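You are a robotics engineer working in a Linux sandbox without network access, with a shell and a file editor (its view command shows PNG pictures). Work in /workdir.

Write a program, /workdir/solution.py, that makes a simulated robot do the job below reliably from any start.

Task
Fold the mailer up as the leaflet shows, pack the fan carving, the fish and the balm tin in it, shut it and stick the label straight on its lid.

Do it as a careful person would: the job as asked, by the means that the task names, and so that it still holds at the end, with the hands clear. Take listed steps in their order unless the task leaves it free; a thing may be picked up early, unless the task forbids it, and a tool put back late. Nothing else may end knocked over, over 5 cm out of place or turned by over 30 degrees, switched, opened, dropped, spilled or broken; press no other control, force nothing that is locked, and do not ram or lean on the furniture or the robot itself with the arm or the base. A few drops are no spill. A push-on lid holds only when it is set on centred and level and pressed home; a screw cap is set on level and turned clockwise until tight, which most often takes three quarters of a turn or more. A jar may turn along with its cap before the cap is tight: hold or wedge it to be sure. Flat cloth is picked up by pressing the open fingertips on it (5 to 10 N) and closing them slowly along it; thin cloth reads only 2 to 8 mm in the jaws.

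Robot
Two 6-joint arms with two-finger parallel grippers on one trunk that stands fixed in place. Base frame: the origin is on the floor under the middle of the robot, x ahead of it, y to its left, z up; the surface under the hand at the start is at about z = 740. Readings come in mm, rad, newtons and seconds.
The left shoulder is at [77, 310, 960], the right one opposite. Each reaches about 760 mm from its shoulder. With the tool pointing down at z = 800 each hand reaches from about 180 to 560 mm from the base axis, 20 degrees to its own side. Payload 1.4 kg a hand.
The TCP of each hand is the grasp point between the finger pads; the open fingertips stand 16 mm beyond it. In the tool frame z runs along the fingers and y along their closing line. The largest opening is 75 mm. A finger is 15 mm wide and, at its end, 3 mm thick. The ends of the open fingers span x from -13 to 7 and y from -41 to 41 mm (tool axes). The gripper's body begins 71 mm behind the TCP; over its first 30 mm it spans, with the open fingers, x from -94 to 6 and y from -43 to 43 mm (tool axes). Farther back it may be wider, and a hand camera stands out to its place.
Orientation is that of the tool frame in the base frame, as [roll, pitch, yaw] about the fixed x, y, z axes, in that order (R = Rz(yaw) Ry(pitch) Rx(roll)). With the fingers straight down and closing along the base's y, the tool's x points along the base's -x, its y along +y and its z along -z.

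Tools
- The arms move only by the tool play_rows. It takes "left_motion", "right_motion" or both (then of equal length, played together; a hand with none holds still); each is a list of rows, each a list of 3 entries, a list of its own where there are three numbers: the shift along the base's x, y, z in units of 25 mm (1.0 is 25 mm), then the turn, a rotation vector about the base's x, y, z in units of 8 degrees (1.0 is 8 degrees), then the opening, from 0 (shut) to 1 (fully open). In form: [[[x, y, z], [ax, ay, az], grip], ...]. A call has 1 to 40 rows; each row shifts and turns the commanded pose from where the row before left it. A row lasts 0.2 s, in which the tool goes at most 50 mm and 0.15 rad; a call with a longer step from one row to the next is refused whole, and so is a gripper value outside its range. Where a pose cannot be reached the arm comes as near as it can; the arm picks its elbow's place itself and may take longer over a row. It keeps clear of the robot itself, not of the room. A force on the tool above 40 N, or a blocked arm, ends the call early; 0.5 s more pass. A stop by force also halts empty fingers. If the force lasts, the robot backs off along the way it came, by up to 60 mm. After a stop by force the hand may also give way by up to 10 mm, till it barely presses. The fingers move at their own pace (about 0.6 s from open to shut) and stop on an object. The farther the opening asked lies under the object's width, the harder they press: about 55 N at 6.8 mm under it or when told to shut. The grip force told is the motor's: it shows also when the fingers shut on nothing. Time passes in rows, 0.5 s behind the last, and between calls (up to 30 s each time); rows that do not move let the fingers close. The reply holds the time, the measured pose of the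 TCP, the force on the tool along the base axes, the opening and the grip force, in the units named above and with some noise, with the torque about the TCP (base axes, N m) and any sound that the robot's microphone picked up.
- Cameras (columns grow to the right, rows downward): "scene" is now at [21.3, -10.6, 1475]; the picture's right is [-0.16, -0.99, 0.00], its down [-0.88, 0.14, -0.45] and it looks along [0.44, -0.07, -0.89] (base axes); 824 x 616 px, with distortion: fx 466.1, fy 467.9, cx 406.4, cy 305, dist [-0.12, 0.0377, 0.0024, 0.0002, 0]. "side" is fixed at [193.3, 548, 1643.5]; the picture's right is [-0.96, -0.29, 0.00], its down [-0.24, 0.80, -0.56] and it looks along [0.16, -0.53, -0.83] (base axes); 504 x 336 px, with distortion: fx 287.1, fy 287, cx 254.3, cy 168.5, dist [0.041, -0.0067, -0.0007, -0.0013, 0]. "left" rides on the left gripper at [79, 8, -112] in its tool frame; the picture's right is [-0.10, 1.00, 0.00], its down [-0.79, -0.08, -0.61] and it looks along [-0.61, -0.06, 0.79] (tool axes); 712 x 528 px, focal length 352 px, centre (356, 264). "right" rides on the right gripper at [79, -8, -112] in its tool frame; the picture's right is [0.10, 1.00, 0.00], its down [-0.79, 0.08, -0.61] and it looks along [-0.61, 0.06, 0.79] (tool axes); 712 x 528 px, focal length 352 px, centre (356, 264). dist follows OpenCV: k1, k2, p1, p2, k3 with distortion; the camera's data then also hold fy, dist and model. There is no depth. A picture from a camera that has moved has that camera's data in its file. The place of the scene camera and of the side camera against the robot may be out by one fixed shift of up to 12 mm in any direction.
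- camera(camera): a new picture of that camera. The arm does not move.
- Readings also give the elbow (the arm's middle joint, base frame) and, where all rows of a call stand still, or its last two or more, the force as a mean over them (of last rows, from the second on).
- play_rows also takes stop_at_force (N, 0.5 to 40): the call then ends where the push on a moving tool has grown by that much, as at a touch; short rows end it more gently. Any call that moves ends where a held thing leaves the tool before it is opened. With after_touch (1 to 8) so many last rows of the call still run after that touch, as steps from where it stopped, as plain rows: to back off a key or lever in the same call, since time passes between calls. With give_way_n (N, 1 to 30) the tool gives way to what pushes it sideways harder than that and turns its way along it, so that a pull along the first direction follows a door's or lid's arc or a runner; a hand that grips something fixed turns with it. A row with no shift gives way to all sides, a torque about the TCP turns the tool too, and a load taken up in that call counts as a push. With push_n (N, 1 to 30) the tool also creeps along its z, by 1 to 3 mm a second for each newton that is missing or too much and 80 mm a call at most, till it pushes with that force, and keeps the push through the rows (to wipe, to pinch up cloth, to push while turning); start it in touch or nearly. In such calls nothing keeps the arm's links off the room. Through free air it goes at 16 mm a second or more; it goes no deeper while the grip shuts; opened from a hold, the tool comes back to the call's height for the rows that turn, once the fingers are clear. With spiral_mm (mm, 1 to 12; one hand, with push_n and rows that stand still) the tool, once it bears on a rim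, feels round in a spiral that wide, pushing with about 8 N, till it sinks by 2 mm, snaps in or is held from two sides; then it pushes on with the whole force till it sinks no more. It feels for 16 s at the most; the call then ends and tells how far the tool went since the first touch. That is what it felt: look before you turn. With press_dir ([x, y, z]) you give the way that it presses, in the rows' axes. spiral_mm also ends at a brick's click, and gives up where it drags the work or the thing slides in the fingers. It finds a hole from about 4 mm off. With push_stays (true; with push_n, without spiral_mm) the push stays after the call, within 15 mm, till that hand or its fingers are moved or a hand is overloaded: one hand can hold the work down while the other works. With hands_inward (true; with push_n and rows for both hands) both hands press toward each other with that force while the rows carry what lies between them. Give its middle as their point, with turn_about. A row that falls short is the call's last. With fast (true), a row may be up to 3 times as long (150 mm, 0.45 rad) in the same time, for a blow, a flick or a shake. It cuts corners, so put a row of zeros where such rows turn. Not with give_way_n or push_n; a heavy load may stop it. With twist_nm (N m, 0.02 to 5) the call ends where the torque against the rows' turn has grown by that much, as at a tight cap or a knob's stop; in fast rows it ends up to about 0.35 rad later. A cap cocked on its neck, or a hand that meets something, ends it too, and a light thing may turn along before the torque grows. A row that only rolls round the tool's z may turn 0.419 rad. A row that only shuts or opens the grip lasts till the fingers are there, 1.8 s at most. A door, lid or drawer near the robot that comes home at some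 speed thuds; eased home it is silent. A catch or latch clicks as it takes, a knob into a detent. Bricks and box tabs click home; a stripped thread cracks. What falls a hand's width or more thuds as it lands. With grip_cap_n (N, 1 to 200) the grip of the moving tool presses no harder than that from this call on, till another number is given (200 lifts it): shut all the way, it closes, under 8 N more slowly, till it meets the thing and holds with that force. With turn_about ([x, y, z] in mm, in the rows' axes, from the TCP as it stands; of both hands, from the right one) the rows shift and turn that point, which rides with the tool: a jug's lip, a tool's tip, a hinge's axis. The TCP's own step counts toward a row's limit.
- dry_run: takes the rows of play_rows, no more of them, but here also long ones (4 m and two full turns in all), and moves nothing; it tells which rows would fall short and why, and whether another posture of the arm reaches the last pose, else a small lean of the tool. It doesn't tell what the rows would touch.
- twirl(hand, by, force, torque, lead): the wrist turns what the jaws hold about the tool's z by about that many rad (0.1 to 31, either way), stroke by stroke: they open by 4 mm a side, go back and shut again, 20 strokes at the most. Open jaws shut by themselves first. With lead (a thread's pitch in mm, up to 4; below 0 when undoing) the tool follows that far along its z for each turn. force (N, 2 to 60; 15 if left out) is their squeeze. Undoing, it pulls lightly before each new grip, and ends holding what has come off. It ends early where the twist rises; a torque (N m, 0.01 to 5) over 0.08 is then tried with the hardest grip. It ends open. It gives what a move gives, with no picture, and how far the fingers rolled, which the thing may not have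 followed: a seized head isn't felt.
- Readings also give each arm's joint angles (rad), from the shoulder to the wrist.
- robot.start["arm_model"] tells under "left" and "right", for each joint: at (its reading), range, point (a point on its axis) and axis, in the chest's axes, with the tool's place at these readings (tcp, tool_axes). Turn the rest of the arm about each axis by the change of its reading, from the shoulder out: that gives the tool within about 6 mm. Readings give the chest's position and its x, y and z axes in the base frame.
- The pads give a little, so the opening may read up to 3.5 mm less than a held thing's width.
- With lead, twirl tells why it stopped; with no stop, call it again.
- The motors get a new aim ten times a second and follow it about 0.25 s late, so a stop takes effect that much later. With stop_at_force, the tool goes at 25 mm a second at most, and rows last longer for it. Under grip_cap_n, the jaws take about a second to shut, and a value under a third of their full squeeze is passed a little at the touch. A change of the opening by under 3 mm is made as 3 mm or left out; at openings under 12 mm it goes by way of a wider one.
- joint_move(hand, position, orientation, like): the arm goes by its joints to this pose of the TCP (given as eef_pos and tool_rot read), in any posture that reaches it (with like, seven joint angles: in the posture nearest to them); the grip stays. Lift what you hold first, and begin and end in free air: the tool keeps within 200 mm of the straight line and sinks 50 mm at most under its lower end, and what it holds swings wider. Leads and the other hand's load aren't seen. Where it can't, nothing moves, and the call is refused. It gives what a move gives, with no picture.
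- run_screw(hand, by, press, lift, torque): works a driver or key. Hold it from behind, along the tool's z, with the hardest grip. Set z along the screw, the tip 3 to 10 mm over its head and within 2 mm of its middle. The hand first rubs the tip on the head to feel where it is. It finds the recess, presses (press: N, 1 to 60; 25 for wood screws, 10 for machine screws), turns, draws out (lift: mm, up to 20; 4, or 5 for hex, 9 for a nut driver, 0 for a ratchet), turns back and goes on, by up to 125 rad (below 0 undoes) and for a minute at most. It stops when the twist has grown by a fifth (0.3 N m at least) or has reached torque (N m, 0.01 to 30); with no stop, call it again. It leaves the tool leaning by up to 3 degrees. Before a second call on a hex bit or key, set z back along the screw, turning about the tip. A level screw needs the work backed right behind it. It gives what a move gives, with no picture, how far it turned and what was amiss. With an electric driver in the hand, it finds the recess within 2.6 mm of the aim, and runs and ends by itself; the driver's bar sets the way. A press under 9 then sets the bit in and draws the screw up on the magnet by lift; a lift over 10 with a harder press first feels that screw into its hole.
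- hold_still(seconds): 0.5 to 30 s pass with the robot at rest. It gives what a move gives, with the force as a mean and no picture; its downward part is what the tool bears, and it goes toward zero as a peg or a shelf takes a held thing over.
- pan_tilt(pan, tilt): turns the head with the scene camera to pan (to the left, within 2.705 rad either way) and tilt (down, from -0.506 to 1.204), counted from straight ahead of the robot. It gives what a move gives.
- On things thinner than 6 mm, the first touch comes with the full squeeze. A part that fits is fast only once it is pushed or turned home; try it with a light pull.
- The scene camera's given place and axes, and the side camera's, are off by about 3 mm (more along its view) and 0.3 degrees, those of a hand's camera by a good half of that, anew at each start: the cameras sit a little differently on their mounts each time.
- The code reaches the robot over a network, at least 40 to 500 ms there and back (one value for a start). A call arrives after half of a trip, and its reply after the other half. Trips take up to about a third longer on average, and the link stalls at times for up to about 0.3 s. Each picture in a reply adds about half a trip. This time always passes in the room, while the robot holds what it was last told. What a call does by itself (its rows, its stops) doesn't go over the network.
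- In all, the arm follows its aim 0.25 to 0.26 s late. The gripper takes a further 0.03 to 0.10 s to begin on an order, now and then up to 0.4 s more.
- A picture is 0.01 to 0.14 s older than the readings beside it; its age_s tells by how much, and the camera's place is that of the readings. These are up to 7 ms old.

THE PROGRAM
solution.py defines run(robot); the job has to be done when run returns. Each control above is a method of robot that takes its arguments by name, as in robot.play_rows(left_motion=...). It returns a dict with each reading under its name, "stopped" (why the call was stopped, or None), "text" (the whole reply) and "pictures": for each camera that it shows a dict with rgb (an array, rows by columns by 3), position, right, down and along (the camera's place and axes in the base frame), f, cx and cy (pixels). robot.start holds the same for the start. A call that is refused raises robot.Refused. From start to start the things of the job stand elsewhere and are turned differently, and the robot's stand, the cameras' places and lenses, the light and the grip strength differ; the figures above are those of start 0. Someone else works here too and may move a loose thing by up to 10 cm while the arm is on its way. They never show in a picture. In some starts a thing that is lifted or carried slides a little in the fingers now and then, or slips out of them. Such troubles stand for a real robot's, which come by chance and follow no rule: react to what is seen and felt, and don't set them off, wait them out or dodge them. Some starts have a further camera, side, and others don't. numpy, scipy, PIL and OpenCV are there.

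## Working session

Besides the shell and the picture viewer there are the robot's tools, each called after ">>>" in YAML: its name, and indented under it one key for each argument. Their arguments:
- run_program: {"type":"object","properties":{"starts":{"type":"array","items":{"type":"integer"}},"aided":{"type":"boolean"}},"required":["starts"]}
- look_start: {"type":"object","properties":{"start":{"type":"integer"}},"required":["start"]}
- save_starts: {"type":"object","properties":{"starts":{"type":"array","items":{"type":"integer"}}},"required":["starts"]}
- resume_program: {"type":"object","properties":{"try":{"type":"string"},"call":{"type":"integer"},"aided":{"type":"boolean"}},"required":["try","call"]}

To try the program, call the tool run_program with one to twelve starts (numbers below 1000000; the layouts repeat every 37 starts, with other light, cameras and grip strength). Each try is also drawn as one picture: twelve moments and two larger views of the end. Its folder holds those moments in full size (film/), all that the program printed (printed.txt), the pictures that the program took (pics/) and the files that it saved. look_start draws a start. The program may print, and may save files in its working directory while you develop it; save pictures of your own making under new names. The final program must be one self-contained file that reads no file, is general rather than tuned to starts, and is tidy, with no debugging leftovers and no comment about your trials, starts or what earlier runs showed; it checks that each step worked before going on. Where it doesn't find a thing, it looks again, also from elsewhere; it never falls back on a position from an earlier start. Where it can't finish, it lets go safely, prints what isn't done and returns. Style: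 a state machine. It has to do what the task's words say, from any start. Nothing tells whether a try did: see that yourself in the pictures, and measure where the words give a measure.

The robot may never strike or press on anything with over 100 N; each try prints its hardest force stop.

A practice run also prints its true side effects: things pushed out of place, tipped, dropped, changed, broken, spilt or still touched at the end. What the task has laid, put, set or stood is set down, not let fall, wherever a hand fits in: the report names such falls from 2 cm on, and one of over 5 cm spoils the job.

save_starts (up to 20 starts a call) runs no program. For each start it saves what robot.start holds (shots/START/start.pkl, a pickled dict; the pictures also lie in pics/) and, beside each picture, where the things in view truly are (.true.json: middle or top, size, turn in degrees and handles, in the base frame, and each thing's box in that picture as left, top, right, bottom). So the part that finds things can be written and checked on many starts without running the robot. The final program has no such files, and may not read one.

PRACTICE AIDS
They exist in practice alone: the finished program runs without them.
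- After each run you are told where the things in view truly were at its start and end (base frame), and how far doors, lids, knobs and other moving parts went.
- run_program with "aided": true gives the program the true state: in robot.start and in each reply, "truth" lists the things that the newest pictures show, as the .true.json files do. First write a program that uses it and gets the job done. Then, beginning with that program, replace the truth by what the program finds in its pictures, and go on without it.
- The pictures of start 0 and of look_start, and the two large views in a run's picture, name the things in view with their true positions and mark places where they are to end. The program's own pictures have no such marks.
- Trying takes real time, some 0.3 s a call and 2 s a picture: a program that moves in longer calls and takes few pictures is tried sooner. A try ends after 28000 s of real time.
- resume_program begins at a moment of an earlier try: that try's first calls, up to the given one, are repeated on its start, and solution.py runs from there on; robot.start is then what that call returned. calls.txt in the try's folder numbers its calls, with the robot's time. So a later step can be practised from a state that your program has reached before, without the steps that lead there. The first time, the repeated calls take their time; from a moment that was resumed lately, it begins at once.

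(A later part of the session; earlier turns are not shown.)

```bash
cd /workdir && ls -la . src dev && wc -l src/*.py && cat src/a_geom.py src/b_arm.py
```

```text
.:
total 120
drwxr-xr-x   9 agent agent  4096 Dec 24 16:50 .
drwxr-xr-x  22 root  root   4096 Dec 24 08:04 ..
drwxr-xr-x   2 agent agent  4096 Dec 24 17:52 dev
-rwxr-xr-x   1 agent agent  1004 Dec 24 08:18 m.py
-rwxr-xr-x   1 agent agent   714 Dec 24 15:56 mk.py
-rwxr-xr-x   1 agent agent   200 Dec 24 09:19 o.sh
drwxr-xr-x   3 agent agent  4096 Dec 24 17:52 old
drwxr-xr-x   2 agent agent  4096 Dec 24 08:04 pics
drwxr-xr-x 117 agent agent  4096 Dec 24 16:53 runs
drwxr-xr-x  39 agent agent  4096 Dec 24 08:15 shots
-rwxr-xr-x   1 agent agent   317 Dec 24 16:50 sm.sh
-rw-r--r--   1 agent agent 63504 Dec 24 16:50 solution.py
drwxr-xr-x   2 agent agent  4096 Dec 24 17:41 src
drwxr-xr-x   3 agent agent  4096 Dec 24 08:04 start0
-rw-r--r--   1 agent agent   995 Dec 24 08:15 tool_sheet.py

dev:
total 132
drwxr-xr-x 2 agent agent  4096 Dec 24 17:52 .
drwxr-xr-x 9 agent agent  4096 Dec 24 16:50 ..
-rw-r--r-- 1 agent agent  2689 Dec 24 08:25 bot1.py
-rw-r--r-- 1 agent agent  5941 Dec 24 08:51 bot2.py
-rw-r--r-- 1 agent agent  1151 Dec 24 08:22 cam.py
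-rw-r--r-- 1 agent agent  1807 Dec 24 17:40 data.py
-rw-r--r-- 1 agent agent 10215 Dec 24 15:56 debug.py
-rw-r--r-- 1 agent agent   991 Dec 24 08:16 e1.py
-rw-r--r-- 1 agent agent  1082 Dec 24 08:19 e2.py
-rw-r--r-- 1 agent agent  1348 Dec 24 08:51 e3.py
-rw-r--r-- 1 agent agent  3741 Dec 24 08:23 flat.py
-rw-r--r-- 1 agent agent  2009 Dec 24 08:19 kin.py
-rw-r--r-- 1 agent agent  1859 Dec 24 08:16 lib0.py
-rw-r--r-- 1 agent agent   525 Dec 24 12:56 off.py
-rw-r--r-- 1 agent agent  5770 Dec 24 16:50 p1.py
-rw-r--r-- 1 agent agent   825 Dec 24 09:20 reach.py
-rw-r--r-- 1 agent agent   790 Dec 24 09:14 replay.py
-rw-r--r-- 1 agent agent   868 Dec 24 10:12 tipforce.py
-rw-r--r-- 1 agent agent   912 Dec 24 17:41 v1.py
-rw-r--r-- 1 agent agent  1863 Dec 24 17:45 v2.py
-rw-r--r-- 1 agent agent  1798 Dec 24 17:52 v3.py
-rw-r--r-- 1 agent agent  1229 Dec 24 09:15 x1.py
-rw-r--r-- 1 agent agent  1605 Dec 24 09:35 x2.py
-rw-r--r-- 1 agent agent  1650 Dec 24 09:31 x3.py
-rw-r--r-- 1 agent agent  1090 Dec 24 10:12 x4.py
-rw-r--r-- 1 agent agent  1406 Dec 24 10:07 x5.py
-rw-r--r-- 1 agent agent  1337 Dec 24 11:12 x6.py
-rw-r--r-- 1 agent agent  2151 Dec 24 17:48 x7.py
-rw-r--r-- 1 agent agent  1022 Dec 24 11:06 x8.py

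src:
total 84
drwxr-xr-x 2 agent agent  4096 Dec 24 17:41 .
drwxr-xr-x 9 agent agent  4096 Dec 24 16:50 ..
-rw-r--r-- 1 agent agent  4260 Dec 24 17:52 a_geom.py
-rw-r--r-- 1 agent agent 14018 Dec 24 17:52 b_arm.py
-rw-r--r-- 1 agent agent  7647 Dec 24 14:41 c_flat.py
-rw-r--r-- 1 agent agent  2018 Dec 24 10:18 d_box.py
-rw-r--r-- 1 agent agent 10173 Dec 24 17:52 e_sight.py
-rw-r--r-- 1 agent agent  9861 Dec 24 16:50 f_moves.py
-rw-r--r-- 1 agent agent  5039 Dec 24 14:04 g_lid.py
-rw-r--r-- 1 agent agent  2541 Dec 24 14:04 g_pack.py
-rw-r--r-- 1 agent agent  3498 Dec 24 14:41 h_job.py
  119 src/a_geom.py
  269 src/b_arm.py
  152 src/c_flat.py
   38 src/d_box.py
  178 src/e_sight.py
  210 src/f_moves.py
  114 src/g_lid.py
   65 src/g_pack.py
   73 src/h_job.py
 1218 total
"""Fold a roll-end mailer, pack three goods in it, shut it and label it.

Lengths are in mm, angles in degrees, forces in newtons. Heights count from the table top.
The mailer's frame has its origin in the middle of its floor, u toward the lid, v to the left.
"""
import re
from contextlib import suppress
from copy import copy

import cv2
import numpy as np
from scipy.optimize import least_squares
from scipy.spatial import cKDTree
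from scipy.spatial.transform import Rotation
from scipy.special import erf

TABLE = 740.0
CARD = 2.8


class Failed(Exception):
    """A step did not have its effect."""


# ---------------------------------------------------------------- geometry

def turn(vector):
    """Rotation matrix of a rotation vector in degrees."""
    return cv2.Rodrigues(np.radians(np.asarray(vector, float)))[0]


def turn_of(matrix):
    """Rotation vector in degrees of a rotation matrix."""
    return np.degrees(Rotation.from_matrix(matrix).as_rotvec())


def sin(angle):
    return np.sin(np.radians(angle))


def cos(angle):
    return np.cos(np.radians(angle))


def unit(vectors):
    return vectors / (np.linalg.norm(vectors, axis=-1, keepdims=True) + 1e-12)


def shade_of(rgb):
    return np.log(rgb[..., :2].astype(np.float32).mean(-1) + 8)


class Frame:
    """A place and a turn on the table."""

    def __init__(self, x=0.0, y=0.0, yaw=0.0):
        self.x, self.y, self.yaw = x, y, yaw
        self.origin = np.array([x, y, TABLE])
        self.axes = turn([0, 0, yaw])

    def world(self, points):
        return np.asarray(points, float) @ self.axes.T + self.origin

    def local(self, points):
        return (np.asarray(points, float) - self.origin) @ self.axes

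    def moved(self, du, dv, dyaw):
        frame = Frame(*self.world([du, dv, 0])[:2], self.yaw + dyaw)
        frame.origin, frame.axes = self.world([du, dv, 0]), self.axes @ turn([0, 0, dyaw])
        return frame

    def sloped(self, height, angle):
        """This frame raised off the table, with u running downhill."""
        frame = copy(self)
        frame.origin, frame.axes = self.world([0, 0, height]), self.axes @ turn([0, angle, 0])
        return frame

    def near(self, other, distance, angle):
        return np.linalg.norm(self.origin - other.origin) < distance and abs(self.yaw - other.yaw) < angle


class View:
    """A picture with its camera."""

    def __init__(self, picture):
        self.rgb = picture['rgb']
        self.place = np.array(picture['position'], float)
        left, _, right = np.linalg.svd(np.c_[picture['right'], picture['down'], picture['along']])
        self.axes = left @ right
        self.lens = np.array([[picture['f'], 0, picture['cx']],
                              [0, picture.get('fy', picture['f']), picture['cy']], [0, 0, 1.0]])
        self.dist = np.array(picture.get('dist', np.zeros(5)), float)
        self.shade = shade_of(self.rgb)

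    def project(self, points):
        seen = (np.asarray(points, float) - self.place) @ self.axes
        depth = np.maximum(seen[..., 2], 1e-3)
        x, y = seen[..., 0] / depth, seen[..., 1] / depth
        k1, k2, p1, p2, k3 = self.dist
        r = np.minimum(x * x + y * y, 4)
        radial = 1 + r * (k1 + r * (k2 + r * k3))
        bent = np.stack([x * radial + 2 * p1 * x * y + p2 * (r + 2 * x * x),
                         y * radial + p1 * (r + 2 * y * y) + 2 * p2 * x * y], -1)
        return bent * self.lens[[0, 1], [0, 1]] + self.lens[:2, 2]

    def read(self, image, points):
        """Values of a float image at points in space; NaN outside the picture."""
        pixels = np.clip(self.project(points), -1e4, 1e4).astype(np.float32)
        flat = pixels.reshape(len(pixels), -1, 2)
        values = cv2.remap(image, flat[..., 0], flat[..., 1], cv2.INTER_LINEAR,
                           borderValue=(np.nan,) * 4)
        return values.reshape(pixels.shape[:-1] + image.shape[2:])

    def plan(self, image, frame, half, cell, height):
        """The image laid on a level square round a frame: rows run along u, columns along v."""
        steps = np.arange(-half, half + cell / 2, cell)
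        grid = np.stack(np.meshgrid(steps, steps, [height], indexing='ij'), -1)[:, :, 0]
        return self.read(image, frame.world(grid))


# ---------------------------------------------------------------- arms

DOWN = np.diag([-1.0, 1, -1])
FLANGE = np.array([[0, 0, 1.0], [0, 1, 0], [-1, 0, 0]])
WRIST_TO_TCP = np.array([166.3, 0, -44])
FINGERTIP = np.array([-2, 0, 16.0])
FINGERTIP_HALF_WIDTH = 7.5
LOWEST = np.array([-147, -88, -88, -88, -88, -118.0])
HIGHEST = np.array([147, 118, 85, 88, 88, 118.0])
STRETCHED = -55
FRICTION_LAG = np.array([0.06, 0.2, 0.18, 0.55, 0.52, 0.55])
ROWS_LATE = np.array([0, 0, 0, 0.45, 0.45, 0.45])
STIFFNESS = np.radians([350, 350, 400, 30, 22, 20]) * 1000
WIDEST = 75.0
INNER, MIDDLE, OUTER = 1, 0, -1


class Chain:
    """Kinematics of one arm, with the joint offsets and the base shift that its readings lack."""

    def __init__(self, side):
        self.base = np.array([60, 300.0 * side, 960])
        self.offsets, self.shift, self.tip = np.zeros(6), np.zeros(3), FINGERTIP.copy()

    def links(self, joints):
        """Joint places, joint axes, TCP and tool axes as the robot reckons them."""
        place, axes, places, spins = self.base, np.eye(3), [], []
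        reaches = (0, 0, 0), (20, 0, 0), (0, 0, 264), (245, 0, 60), (74, 0, 0), (0, 0, 0)
        for reach, axis, angle in zip(reaches, (2, 1, 1, 1, 2, 0), joints):
            place = place + axes @ reach
            places.append(place)
            spins.append(axes[:, axis])
            axes = axes @ turn(np.eye(3)[axis] * angle)
        return np.array(places), np.array(spins), place + axes @ WRIST_TO_TCP, axes @ FLANGE

    def solve(self, tcp, axes):
        """Joint angles for a TCP pose as the robot reckons it."""
        last = axes @ FLANGE.T
        wrist = tcp - last @ WRIST_TO_TCP - self.base
        swing = np.arctan2(wrist[1], wrist[0])
        m = turn([0, 0, -np.degrees(swing)]) @ last
        dip = (np.arctan2(-m[2, 0], m[0, 0]) + 2) % (2 * np.pi) - 2
        out, up = np.hypot(*wrist[:2]) - 20 - 74 * np.cos(dip), wrist[2] + 74 * np.sin(dip)
        upper, fore = 264, np.hypot(245, 60)
        bend = np.arccos(np.clip((out**2 + up**2 - upper**2 - fore**2) / (2 * upper * fore), -1, 1))
        shoulder = np.arctan2(out, up) - np.arctan2(fore * np.sin(bend), upper + fore * np.cos(bend))
        elbow = bend - np.arctan2(245, 60)
        return np.degrees([swing, shoulder, elbow, dip - shoulder - elbow,
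                           np.arcsin(np.clip(m[1, 0], -1, 1)), np.arctan2(-m[1, 2], m[1, 1])])

    def true_tcp(self, joints):
        tcp, axes = self.links(joints + self.offsets)[2:]
        return tcp + self.shift, axes

    def joints_for(self, tip, axes):
        return self.solve(tip - axes @ self.tip - self.shift, axes) - self.offsets

    def leaned(self, joints, angle):
        """Joints that keep the fingertips where they are, with the wrist tipped away from the trunk."""
        tcp, axes = self.true_tcp(joints)
        return self.joints_for(tcp + axes @ self.tip, turn([0, angle, 0]) @ axes)

    def give(self, joints, force):
        """How far the soft joints yield when the fingertips push with a force."""
        places, spins, tcp, axes = self.links(joints)
        return np.cross(spins, tcp + axes @ self.tip - places) @ force / STIFFNESS


def rows_for(plans, lean):
    """The rows that play the steps of one hand or of both."""
    rows = {hand.name + '_motion': [] for hand in plans}
    for strides in zip(*[hand.strides(steps, lean) for hand, steps in plans.items()]):
        parts = 1 + int(max(max(np.linalg.norm(shift) / 49, np.linalg.norm(spin) / 8.4) for shift, spin, _ in strides))
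        for own, (shift, spin, grip) in zip(rows.values(), strides):
            own += [[list(shift / parts / 25), list(spin / parts / 8), grip]] * parts
    return rows


class Hand:
    """One arm, moved by stances. A stance is given in a frame, alike for both hands:

    u, w, z  the working point; w counts toward the hand's own side
    finger   which point that is: the INNER or OUTER finger's tip, or the MIDDLE between them
    heading  turn from +u toward the other hand's side
    roll     lean of the fingers toward the inner finger
    pitch    lean of the fingers toward the heading
    gap      opening
    push     force (u, w, z) that the working point is to exert
    """

    KEYS = 'u', 'w', 'z', 'finger', 'heading', 'roll', 'pitch', 'gap', 'push'
    PLAIN = dict(finger=MIDDLE, heading=0, roll=0, pitch=0, gap=0, push=np.zeros(3))

    def __init__(self, robot, name, reply):
        self.robot, self.name = robot, name
        self.side = 1 if name == 'left' else -1
        self.mirror = np.array([1, self.side, 1])
        self.chain = Chain(self.side)
        self.frame, self.stance, self.other, self.clicks = Frame(), None, None, 0
        self.parked = self.laden = self.surveyed = False
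        self.take(reply)
        self.rest_here()
        self.asked_gap, self.asked_force = min(self.gap, WIDEST), np.zeros(3)

    def take(self, reply):
        """Note the readings of a reply."""
        self.reply = reply
        self.tcp = np.array(reply[self.name + '_eef_pos'], float)
        self.axes = Rotation.from_euler('xyz', reply[self.name + '_tool_rot']).as_matrix()
        self.joints = self.chain.solve(self.tcp, self.axes)
        self.gap = reply[self.name + '_finger_gap']
        self.force = np.array(reply[self.name + '_wrist_force'], float)

    def rest_here(self):
        self.command, self.wanted, self.lead = (self.tcp, self.axes), self.joints, np.zeros(6)

    def to_finger(self, axes, finger, gap):
        """From the middle of the fingertips to the working point, at the height of its lower corner."""
        return axes[:, 1] * -self.side * finger * gap / 2 - [0, 0, FINGERTIP_HALF_WIDTH * abs(axes[2, 0])]

    def joints_at(self, frame, stance):
        """Joints for a stance; the tool leans away from it where a joint would meet its limit."""
        axes = (frame.axes @ turn([0, 0, -self.side * stance['heading']])
                @ turn([-self.side * stance['roll'], 0, 0]) @ turn([0, -stance['pitch'], 0]) @ DOWN)
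        point = frame.world(self.mirror * [stance['u'], stance['w'], stance['z']])
        low, high = LOWEST + 3 - np.minimum(self.chain.offsets, 0), HIGHEST - 3 - np.maximum(self.chain.offsets, 0)
        for _ in range(80):
            joints = self.chain.joints_for(point - self.to_finger(axes, stance['finger'], stance['gap']), axes)
            excess = (joints - np.clip(joints, low, high))[3:]
            excess[0] += np.clip(0.2 * (STRETCHED - joints[2]), 0, 2)
            if np.abs(excess).max() < 0.05:
                break
            axes = turn(-0.7 * excess @ self.chain.links(joints)[1][3:]) @ axes
        return joints

    def step(self, frame, stance):
        return self.joints_at(frame, stance), stance['gap'], frame.axes @ (self.mirror * stance['push'])

    def where(self):
        """Where the working point has got to, as (u, w, z)."""
        tcp, axes = self.chain.true_tcp(self.joints)
        point = tcp + axes @ self.chain.tip + self.to_finger(axes, self.stance['finger'], self.gap)
        return self.frame.local(point) * self.mirror

    def miss(self):
        return self.where() - [self.stance[key] for key in 'uwz']

    def strides(self, steps, lean):
        """Shift, turn and grip for each (joints, gap, force) step, leading by friction, lateness and give."""
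        if lean:
            steps = [(self.chain.leaned(joints, lean), gap, force) for joints, gap, force in steps]
        for (joints, self.asked_gap, self.asked_force), (coming, _, _) in zip(steps, steps[1:] + steps[-1:]):
            self.lead = np.clip(self.lead + 8 * (joints - self.wanted), -FRICTION_LAG, FRICTION_LAG)
            self.wanted, self.parked = joints, False
            led = joints + self.lead + ROWS_LATE * (coming - joints) + self.chain.give(joints, self.asked_force)
            old, self.command = self.command, self.chain.links(np.clip(led, LOWEST + 0.5, HIGHEST - 0.5))[2:]
            yield (self.command[0] - old[0], turn_of(self.command[1] @ old[1].T),
                   float(np.clip(self.asked_gap / WIDEST, 0, 1)))

    def can_play(self, plans, lean=0):
        rows = rows_for({copy(hand): steps for hand, steps in plans.items()}, lean)
        return 'short by' not in self.robot.dry_run(**rows)['text']

    def reaches(self, **change):
        return self.can_play({self: [self.step(self.frame, {**self.stance, **change})]})

    def play(self, steps, other_steps=(), **options):
        """Run steps, with as many of the other hand if given; the wrists lean away from the trunk if they must."""
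        other = self.other
        while steps:
            plans = {hand: own[:30] for hand, own in ((self, steps), (other, other_steps)) if own}
            lean = next((lean for lean in (0, 3, 6, 10, 15) if self.can_play(plans, lean)), None)
            if lean is None:
                raise Failed(f'a move is out of the {self.name} arm\'s reach')
            reply = self.robot.play_rows(**rows_for(plans, lean), **options)
            self.clicks += (reply.get('heard') or '').count('click')
            stop, done, standing, pushing = reply['stopped'], 30, other.wanted, other.asked_force
            for hand in self, other:
                hand.take(reply)
                if stop:
                    hand.rest_here()
            if stop:
                # A flap that parts from the fingers stops a call just as a lost load does.
                if 'left the tool' not in stop or any(hand.laden and hand.name + ' hand' in stop
                                                      for hand in (self, other)):
                    raise Failed(stop)
                done = min(int(re.search(r'row (\d+)|$', stop)[1] or 1), len(steps) - 1)
                if pushing.any() and not other_steps:
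                    other.play([(other.joints + (standing - other.joints) * share, other.asked_gap, pushing * share)
                                for share in np.linspace(0.2, 1, 8)])
            steps, other_steps = steps[done:], other_steps[done:]

    def sweep(self, changes, speed=25, settle=0, **options):
        """Go straight from stance to stance, each given by what changes; speed in mm a row."""
        steps, old = [], self.stance
        for change in changes:
            new = {**old, **change}
            way = np.linalg.norm([new[key] - old[key] for key in 'uwz'])
            swing = np.linalg.norm([new[key] - old[key] for key in ('heading', 'roll', 'pitch')])
            jaws = abs(new['gap'] * new['finger'] - old['gap'] * old['finger'])
            count = int(np.ceil(max(max(way, 3 * swing) / change.get('speed', speed), swing / 7, jaws / 12, 1)))
            for share in np.arange(1, count + 1) / count:
                stance = {key: np.multiply(old[key], 1 - share) + np.multiply(new[key], share)
                          for key in self.KEYS}
                steps.append(self.step(self.frame, stance))
            old = new
        self.play(steps + steps[-1:] * settle, **options)
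        self.stance = {key: old[key] for key in self.KEYS}

    def go(self, speed=25, settle=0, **change):
        self.sweep([change], speed, settle)

    def fly(self, frame, **stance):
        """Go by the joints, through free air, to a stance in a frame."""
        stance = {**self.PLAIN, **stance}
        start, way = self.wanted, self.joints_at(frame, stance) - self.wanted
        count = int(np.abs(way * [1.6, 1.6, 1.6, 1, 1, 1]).max() / 7) + 1
        shares = np.r_[np.arange(1, count), count - 0.3, count] / count
        self.play([(start + way * share, stance['gap'], np.zeros(3)) for share in shares])
        self.frame, self.stance = frame, stance

    def refer(self, frame):
        """Give the present stance in another frame."""
        point = self.frame.world(self.mirror * [self.stance[key] for key in 'uwz'])
        u, w, _ = frame.local(point) * self.mirror
        heading = self.stance['heading'] + self.side * ((frame.yaw - self.frame.yaw + 180) % 360 - 180)
        self.frame, self.stance = frame, dict(self.stance, u=u, w=w, heading=heading)

    def carry(self, frame, both=False, speed=12):
        """Keep the stance, or those of both hands, while its frame moves to another place."""
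        old, new = [np.array([each.x, each.y, each.yaw]) for each in (self.frame, frame)]
        count = int(np.linalg.norm((new - old) * [1, 1, 3]) / speed) + 1
        frames = [Frame(*(old + (new - old) * share)) for share in np.arange(1, count + 1) / count]
        hands = (self, self.other)[:1 + both]
        self.play(*[[hand.step(each, hand.stance) for each in frames] for hand in hands])
        for hand in hands:
            hand.frame = frame

    def park(self):
        if not self.parked:
            self.fly(Frame(), u=300, w=450, z=180, heading=-20, gap=self.asked_gap)
            self.parked = True

    def let_go(self):
        """Open the fingers and draw the hand out of whatever it is at."""
        self.laden = False
        tcp, axes = self.chain.true_tcp(self.joints)
        tip, gap = tcp + axes @ self.chain.tip, min(self.gap + 16, WIDEST)
        self.play([(self.joints, gap, np.zeros(3))] * 4, grip_cap_n=200)
        ways = np.array([[0, 0, 110], [0, self.side * 130, 0]])
        for way in ways[::-1] if abs(axes[1, 2]) > 0.85 else ways:
            with suppress(Failed):
                self.play([(self.chain.joints_for(tip + way * share, axes), gap, np.zeros(3))
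                           for share in np.linspace(0.1, 1, 10)])
                tip = tip + way

    def look(self):
        """A picture of the hand's camera, placed where it truly is."""
        view = View(self.robot.camera(camera=self.name)['pictures'][self.name])
        view.mount = self.axes.T @ (view.place - self.tcp), self.axes.T @ view.axes
        view.joints = self.joints
        self.place_view(view)
        return view

    def place_view(self, view):
        tcp, axes = self.chain.true_tcp(view.joints)
        view.place, view.axes = tcp + axes @ view.mount[0], axes @ view.mount[1]
```

```bash
cd /workdir && cat src/c_flat.py src/d_box.py src/e_sight.py
```

```text
# ---------------------------------------------------------------- the flat blank

OUTLINE = [(322, 0), (322, 63), (319.3, 73), (312, 80.3), (302, 83), (255, 83), (255, 88),
           (247.3, 88), (225, 150.8), (187.5, 150.8), (165, 135), (149, 118), (140.3, 103),
           (137, 88.5), (133, 95), (129.5, 129.5), (116, 152.5), (63, 152.5), (63, 173), (59, 173),
           (56.5, 250), (-56.5, 250), (-59, 173), (-63, 173), (-63, 152.5), (-116, 152.5),
           (-129.5, 129.5), (-132, 96), (-134.5, 96), (-134.5, 12)]
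CREASES = [((61.5, 0), (61.5, 92)), ((-61.5, 0), (-61.5, 92)), ((134.6, 0), (134.6, 84)),
           ((254.4, 0), (254.4, 80)), ((-15, 98.2), (15, 98.2)), ((68, 95), (128, 95)),
           ((-68, 95), (-128, 95)), ((142, 87.3), (244, 87.3))]


def blank_marks(spacing=12):
    """Points on the blank's outline and creases, their normals, and which are creases."""
    marks = []
    for crease, lines in enumerate((zip(OUTLINE, OUTLINE[1:]), CREASES)):
        for start, end in np.array(list(lines), float):
            along = unit(end - start)
            count = int(np.linalg.norm(end - start) / spacing + 0.3)
            for index in range(count):
                u, v = start + (end - start) * (index + 0.5) / count
                if not (v > 249 and 16 < abs(u) < 49):
                    marks += [(u, v * side, CARD, along[1], -along[0] * side, 0, crease)
                              for side in (1, -1)]
    marks = np.array(marks)
    return marks[:, :3], marks[:, 3:6], marks[:, 6] > 0


MARKS, NORMALS, IS_CREASE = blank_marks()


def search_blank(view, near, reach, swing, cell=2.0, blur=1.2):
    """The frame, within reach and swing of another, where the blank's outline fits best."""
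    rim, span = int(350 / cell), int(reach / cell)
    plan = cv2.GaussianBlur(view.plan(view.shade, near, (rim + span) * cell, cell, CARD), (0, 0), blur)
    slope = np.nan_to_num(np.stack(np.gradient(plan)))
    slope /= np.hypot(*slope) + 0.02
    best = -np.inf, None
    for yaw in np.arange(-swing, swing + 0.1, 1.0):
        axes = turn([0, 0, yaw])
        cells = np.rint(MARKS[~IS_CREASE] @ axes.T / cell).astype(int) + rim
        score = np.zeros((2 * span + 1,) * 2, np.float32)
        for (row, column, _), (du, dv, _) in zip(cells, (NORMALS[~IS_CREASE] @ axes.T).tolist()):
            patch = slope[:, row:row + 2 * span + 1, column:column + 2 * span + 1]
            score += du * patch[0] + dv * patch[1]
        if score.max() > best[0]:
            row, column = np.unravel_index(score.argmax(), score.shape)
            best = score.max(), near.moved((row - span) * cell, (column - span) * cell, yaw)
    return best[1]


def match_marks(view, frame, reach):
    """Marks of the blank found within reach: their places, their pixels, their normals there."""
    points, normals = frame.world(MARKS), NORMALS @ frame.axes.T
    alongs = np.cross([0, 0, 1], normals)
    sight = view.place - points
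    rim_seen = np.maximum((sight * normals).sum(1) / sight[:, 2] * CARD, 0)
    window, across = np.arange(-6, 6.1, 0.5), np.arange(-reach - 6, reach + 6.1, 0.5)
    strips = (points[:, None, None] + across[:, None, None] * normals[:, None, None]
              + np.linspace(-5, 5, 9)[:, None] * alongs[:, None, None])
    profiles = view.read(view.shade, strips).mean(2)
    pixels = view.project(points)
    crossing = unit(view.project(points + alongs) - pixels)[:, ::-1] * [1, -1]
    scale = np.abs(((view.project(points + normals) - pixels) * crossing).sum(1))
    usable = np.isfinite(profiles).all(1) & (sight @ view.axes[:, 2] < -20) & (scale > 0.33)
    found, shifts = [], []
    for index in np.flatnonzero(usable):
        blur = 1.27 / scale[index]
        if IS_CREASE[index]:
            model = -0.12 * np.exp(-window**2 / (8 + blur**2))
        else:
            model = 0.5 * erf((window - rim_seen[index]) / blur) - 0.4 * erf(window / blur)
        model -= model.mean()
        cuts = np.lib.stride_tricks.sliding_window_view(profiles[index], len(window))
        cuts = cuts - cuts.mean(1, keepdims=True)
        fit = cuts @ unit(model) / np.sqrt((cuts**2).sum(1) + 0.1 * model @ model)
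        top = fit.argmax()
        if fit[top] > 0.55 and 0 < top < len(fit) - 1:
            before, peak, after = fit[top - 1:top + 2]
            found.append(index)
            shifts.append((top + 0.5 * (before - after) / (before - 2 * peak + after)) / 2 - reach)
    seen = points[found] + normals[found] * np.array(shifts)[:, None]
    return points[found], view.project(seen), crossing[found]


def mark_errors(view, matches):
    points, pixels, crossing = matches
    return ((view.project(points) - pixels) * crossing).sum(1)


def settle_view(view, frame, reaches, looseness):
    """Move a view's camera until it sees the blank at the frame; give the marks that agree."""
    place, axes, change = view.place, view.axes, np.zeros(6)

    def errors(change, matches):
        shift, spin = np.split(change * looseness, 2)
        view.place = frame.origin + shift + turn([0, 0, spin[2]]) @ (place - frame.origin)
        view.axes = turn(spin) @ axes
        return np.r_[mark_errors(view, matches), change * 0.5]

    for reach in reaches:
        matches = match_marks(view, frame, reach)
        for loss, scale in ('soft_l1', 0.5), ('cauchy', reach / 6):
            change = least_squares(errors, change, loss=loss, f_scale=scale, args=(matches,)).x
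        agree = np.abs(errors(change, matches)[:-6]) < 1
    return [part[agree] for part in matches]


def carry_view(view, seen, true):
    """Move a view's camera along the table so that what it saw at one frame lies at another."""
    view.place, view.axes = true.world(seen.local(view.place)), true.axes @ seen.axes.T @ view.axes


def see_fingertips(view):
    """How far, in tool axes, the shut fingertips lie beside the place that the camera's data give them."""
    place, axes = view.mount
    corner = (FINGERTIP + [FINGERTIP_HALF_WIDTH, 0, 0] - place) @ axes
    expected = (view.lens @ corner / corner[2])[:2]
    column, row = np.rint(expected).astype(int) - 20
    patch = view.rgb[row:row + 45, column:column + 41, :2].mean(2)
    dark = patch < (np.median(patch[:10]) + np.median(patch[-3:, 17:24])) / 2
    top = len(dark) - np.argmax(dark[::-1].sum(1) < 6)
    seen = column + np.nonzero(dark[top:top + 4])[1].mean(), row + top
    return axes[:, :2] @ (seen - expected) * corner[2] / view.lens[0, 0]


def hide_shut_fingers(view, side):
    outline = np.array([(354, 203), (375, 245), (455, 345), (460, 385), (522, 385), (522, 528),
                        (150, 528), (150, 398), (240, 398), (255, 325), (335, 245)])
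    outline = (outline - (356, 264)) * (-side, 1) * view.lens[0, 0] / 352 + view.lens[:2, 2]
    mask = cv2.fillPoly(np.zeros(view.shade.shape, np.uint8), [outline.astype(np.int32)], 1)
    view.shade[cv2.dilate(mask, np.ones((17, 17))) > 0] = np.nan


def fit_arm(hand, sightings):
    """Set the arm's joint offsets and base shift so that its camera's sightings agree."""
    chain = hand.chain

    def errors(values):
        chain.offsets, chain.shift = values[:6], values[6:]
        misses = [values / [3, 3, 3, 5, 5, 6, 15, 15, 10]]
        for view, place, axes in sightings:
            hand.place_view(view)
            ahead = [0, 0, 170]
            misses += [view.place + view.axes @ ahead - place - axes @ ahead,
                       3 * turn_of(view.axes @ axes.T)]
        return np.concatenate(misses)

    result = least_squares(errors, np.r_[chain.offsets, chain.shift], loss='soft_l1')
    return np.linalg.norm(errors(result.x)[9:].reshape(-1, 6), axis=1)



# ---------------------------------------------------------------- the mailer with its folds

def make_panels():
    """Each panel's parent, the way from its hinge to its free edge, the hinge's distance, its outline."""
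    def both(half):
        return half + [(u, -v) for u, v in half[::-1]]

    panels = {
        'floor': (None, (1, 0), 0, both([(-61.5, 98.2), (61.5, 98.2)])),
        'front': ('floor', (-1, 0), 61.5, both([(-61.5, 95), (-134.5, 95)])),
        'back': ('floor', (1, 0), 61.5, both([(61.5, 95), (134.6, 95)])),
        'lid': ('back', (1, 0), 134.6, both([(134.6, 87.3), (254.4, 87.3)])),
        'tuck': ('lid', (1, 0), 254.4, both([(254.4, 83), (302, 83), (316, 77), (322, 63)]))}
    ear = [(64.5, 95), (64.5, 152.5), (116, 152.5), (129.5, 129.5), (132, 95)]
    wing = [(137, 87.3), (140.3, 103), (149, 118), (165, 135), (187.5, 150.8), (225, 150.8), (247.3, 87.3)]
    for hand, side in ('left ', 1), ('right ', -1):
        for name, parent, outline in (
                ('front ear', 'front', [(-u, v) for u, v in ear]), ('back ear', 'back', ear), ('wing', 'lid', wing),
                ('outer', 'floor', [(-63, 98.2), (-63, 171.3), (63, 171.3), (63, 98.2)]),
                ('top', hand + 'outer', [(-59, 171.3), (-59, 178.2), (59, 178.2), (59, 171.3)]),
                ('inner', hand + 'top', [(-59, 178.2), (-56.5, 250), (56.5, 250), (59, 178.2)])):
            panels[hand + name] = parent, (0, side), outline[0][1], [(u, v * side) for u, v in outline]
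    return panels


PANELS = make_panels()


def fold(frame, angles):
    """Each panel's axes and origin when the mailer lies at a frame, folded by these angles."""
    poses = {None: (frame.axes, frame.origin + [0, 0, CARD / 2])}
    for name, (parent, (du, dv), distance, _) in PANELS.items():
        axes, origin = poses[parent]
        hinge, bent = np.array([du, dv, 0]) * distance, axes @ turn(np.array([dv, -du, 0]) * angles.get(name, 0))
        poses[name] = bent, origin + (axes - bent) @ hinge
    return poses


def make_edges(spacing=8):
    """Points on the mailer's edges and hinges, their steps along them and their panels; each panel's borders."""
    points, steps, owners, borders = [], [], [], []
    for index, (name, (_, _, _, outline)) in enumerate(PANELS.items()):
        corners = np.array(outline, float)
        ways = np.roll(corners, -1, 0) - corners
        for corner, way in zip(corners, ways):
            count = int(np.linalg.norm(way) / spacing + 0.5)
            for point in corner + way * (np.arange(count)[:, None] + 0.5) / count:
                if all(parent != name or point @ out < hinge - 0.5 for parent, out, hinge, _ in PANELS.values()):
                    points.append([*point, 0])
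                    steps.append([*way / count, 0])
                    owners.append(index)
        outward = unit(ways[:, ::-1] * [1, -1])
        outward *= np.sign(((corners - corners.mean(0)) * outward).sum(1))[:, None]
        borders.append(np.resize(np.c_[outward, (corners * outward).sum(1)], (8, 3)))
    return np.array(points), np.array(steps), np.array(owners), np.array(borders).transpose(0, 2, 1)


EDGE_POINTS, EDGE_STEPS, EDGE_PANELS, BORDERS = make_edges()
WAYS = 12


def visible_edges(frame, angles, eye):
    """The edge points, with their steps, that the mailer itself does not hide from an eye."""
    axes, origins = map(np.array, zip(*list(fold(frame, angles).values())[1:]))
    points = np.einsum('nij,nj->ni', axes[EDGE_PANELS], EDGE_POINTS) + origins[EDGE_PANELS]
    steps = np.einsum('nij,nj->ni', axes[EDGE_PANELS], EDGE_STEPS)
    local, rays = (points - origins[:, None]) @ axes, unit(eye - points) @ axes
    reach = -local[..., 2] / (rays[..., 2] + 1e-9)
    crossing = local[..., :2] + rays[..., :2] * reach[..., None]
    shown = ~((crossing @ BORDERS[:, :2] < BORDERS[:, 2:]).all(2) & (reach > 2)).any(0)
    return points[shown], steps[shown]


def warmth(rgb):
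    """How much redder than blue colours are; card and wood are warm, the arms are not."""
    logs = np.log(rgb.astype(np.float32) + 4)
    return logs[..., 0] - logs[..., 2]


class Edges:
    """For each pixel of a view and each direction: how much speaks for an edge or a crease of the card there."""

    def __init__(self, view, frame, shrink=1):
        self.view, self.frame, self.shrink = view, frame, shrink
        rgb = cv2.resize(view.rgb.astype(np.float32), None, None, 1 / shrink, 1 / shrink, cv2.INTER_AREA)
        shade = shade_of(rgb)
        card_warmth, card_shade = [np.nanpercentile(view.plan(image, frame.moved(60, 0, 0), 170, 8, 0), 65)
                                   for image in (warmth(view.rgb), view.shade)]
        warm = cv2.GaussianBlur(warmth(rgb), (0, 0), 1) > card_warmth - 0.3
        gripper = cv2.erode(np.float32(~warm & (shade < card_shade)), np.ones((2, 2)))
        warm = cv2.dilate(np.float32(warm), np.ones((5, 5))) * (1 - cv2.dilate(gripper, np.ones((8, 8)), anchor=(3, 3)))
        rows, columns = np.mgrid[-6:7, -6:7]
        energies = []
        for angle in np.arange(WAYS) * 180 / WAYS:
            along, across = columns * cos(angle) + rows * sin(angle), rows * cos(angle) - columns * sin(angle)
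            bell = np.exp(-across**2 / 2 - along**2 / 14)
            step, line = across * bell, (np.average(across**2, weights=bell) - across**2) * bell
            energies.append(sum(cv2.filter2D(shade, -1, 2 * kernel / np.abs(kernel).sum())**2
                                for kernel in (step, line)))
        floor = 0.025**2 + 0.6 * np.mean(energies, 0)
        self.maps = np.concatenate([
            (np.minimum(energy / (floor + 1.6 * cv2.GaussianBlur(energy, (0, 0), 2.5)), 1) - 0.25) * warm
            for energy in energies])
        self.size = np.array(shade.shape[::-1])

    def pixels(self, points):
        return (self.view.project(points) + 0.5) / self.shrink - 0.5

    def sample(self, angles):
        """The visible edge points, their directions in the picture and their weights."""
        points, steps = visible_edges(self.frame, angles, self.view.place)
        pixels = self.pixels(points)
        strides = self.pixels(points + steps) - pixels
        lengths, directions = np.linalg.norm(strides, axis=1), unit(strides)
        one, other = cKDTree(pixels).query_pairs(5, output_type='ndarray').T
        apart = pixels[one] - pixels[other]
        along = (apart * directions[one]).sum(1)
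        overlap = (np.exp((along**2 - (apart**2).sum(1)) / 4) * (1 - np.abs(along) / 5)
                   * (directions[one] * directions[other]).sum(1)**8)
        lengths = np.minimum(lengths / 5, 1)
        crowd = lengths + sum(np.bincount(a, overlap * lengths[b], len(points)) for a, b in ((one, other), (other, one)))
        ways = np.rint(np.arctan2(strides[:, 1], strides[:, 0]) / np.pi * WAYS) % WAYS
        return points, ways, lengths / np.maximum(crowd, 1)

    def support(self, pixels, ways):
        """The evidence at pixels, given as one row for each edge point."""
        inside = ((pixels > 1) & (pixels < self.size - 2)).all(2)
        rows = pixels[..., 1] + (ways * self.size[1])[:, None].astype(np.float32)
        return inside * cv2.remap(self.maps, pixels[..., 0], rows, cv2.INTER_LINEAR)

    def score(self, angles):
        points, ways, weights = self.sample(angles)
        return weights @ self.support(self.pixels(points)[:, None].astype(np.float32), ways)[:, 0]

    def search(self, angles, reach, cell, swing):
        """Move the frame to the best fit within reach and swing; give the share of the edges that agree."""
        frame, best = self.frame, -np.inf
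        points, ways, weights = self.sample(angles)
        shifts = np.arange(-reach, reach + cell / 2, cell)
        shifts = np.stack(np.meshgrid(shifts, shifts, [1]), -1).reshape(-1, 3).astype(np.float32)
        for yaw in np.linspace(-swing, swing, 2 * int(swing / cell * 2.5) + 1):
            turned = frame.moved(0, 0, yaw).world(frame.local(points))
            pixels = self.pixels(turned)
            slopes = [self.pixels(turned + axis) - pixels for axis in frame.axes.T[:2]]
            support = self.support(shifts @ np.stack([*slopes, pixels], 1).astype(np.float32), ways)
            scores = weights @ support
            top = scores.argmax()
            if scores[top] > best:
                best, seen = scores[top], weights @ (support[:, top] != 0)
                self.frame = frame.moved(*shifts[top, :2].tolist(), yaw)
        return best / (seen + 20)

    def locate(self, angles):
        """Find the mailer near the frame, or else farther off; its walls may stand a little off their angles."""
        for reach, cell, swing in (18, 1.5, 5), (130, 2.5, 35):
            self.search(angles, reach, cell, swing)
            eased = dict(angles)
            for step in 1.5, 0.5:
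                for name in angles:
                    if angles[name] > 10 and not name.endswith(('ear', 'top')):
                        eased[name] = fit_hinge([self], eased, name, eased[name] + step * np.arange(-4, 5))
                share = self.search(eased, 3 * step, 0.5 * step, step)
            if share > 0.3:
                break
        if share < 0.2:
            raise Failed('the mailer is not in sight')
        return eased


def fit_hinge(sights, angles, name, choices):
    """The angle, out of some choices, at which a hinge agrees best with the sights."""
    scores = np.array([sum(edges.score({**angles, name: angle}) for edges in sights) for angle in choices])
    return choices[np.argmax(scores - np.minimum(np.abs(choices - angles[name]) / 10, 0.5))]


# ---------------------------------------------------------------- the goods and the label

BOARD, FEEDER = 9.0, 75.0
# Each thing's tint against that of the table, the height of its outline, and that outline.
LOOKS = {
    'fan carving': ((0.11, -0.13, -0.95), 9, [(-27, 0), (-10, 48), (4, 43), (16, 31), (24, 16), (27, 0),
                                              (24, -16), (16, -31), (4, -43), (-10, -48)]),
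    'fish': ((0.39, 0.2, -0.3), 9, [(0, -46), (11, -36), (17, -15), (13, 5), (6, 21), (14, 40), (14, 46),
                                    (-14, 46), (-14, 40), (-6, 21), (-13, 5), (-17, -15), (-11, -36)]),
    'balm tin': ((-0.58, -0.05, -0.85), 16, [(22 * cos(angle), 22 * sin(angle)) for angle in range(0, 360, 15)]),
    'label': ((-0.15, -0.25, 0.3), 0, [(-45, -30), (-45, 30), (45, 30), (45, -30)])}


def tints(view, near):
    """Redness, yellowness and shade of each pixel, against those of the table round a frame."""
    logs = np.log(cv2.GaussianBlur(view.rgb.astype(np.float32), (0, 0), 0.7) + 4)
    image = np.dstack([logs[..., :2] - logs[..., 1:], logs[..., :2].mean(2)])
    table = view.plan(image, Frame(near.x, near.y), 200, 5, 0).reshape(-1, 3)
    table = table[table[:, :2].sum(1) > np.nanpercentile(table[:, :2].sum(1), 80) - 0.2]
    return image - np.median(table[table[:, 2] >= np.median(table[:, 2])], 0)


def match_thing(view, name, near, ground, reach, swing):
    """How well a thing on a ground is seen within reach and swing of a frame, and its frame."""
    tint, height, outline = LOOKS[name]
    likeness = 1 / (1 + (((tints(view, near) - tint) / (0.14, 0.13, 0.55))**2).sum(2)**2).astype(np.float32)
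    for cell, step in (2, 5), (0.5, 0.5):
        rim, span = int(68 / cell), int(reach / cell)
        plan = np.nan_to_num(view.plan(likeness, near, (rim + span) * cell, cell, ground + height), nan=0.3)
        finds = []
        for yaw in np.arange(-swing, swing + 0.1, step):
            corners = (np.array(outline) @ turn([0, 0, yaw])[:2, :2].T / cell + rim)[:, ::-1]
            shape = cv2.fillPoly(np.zeros((2 * rim + 1,) * 2, np.float32), [np.int32(corners * 16)], 1, shift=4)
            kernel = np.subtract(*[cv2.GaussianBlur(shape, (0, 0), blur / cell) for blur in (1.5, 5)])
            _, score, _, (column, row) = cv2.minMaxLoc(cv2.matchTemplate(plan, kernel, cv2.TM_CCORR))
            finds.append((score / kernel.clip(0).sum(), (row - span) * cell, (column - span) * cell, yaw))
        score, *change = max(finds)
        near, reach, swing = near.moved(*change), 4, min(swing, 5)
    return score, near
```

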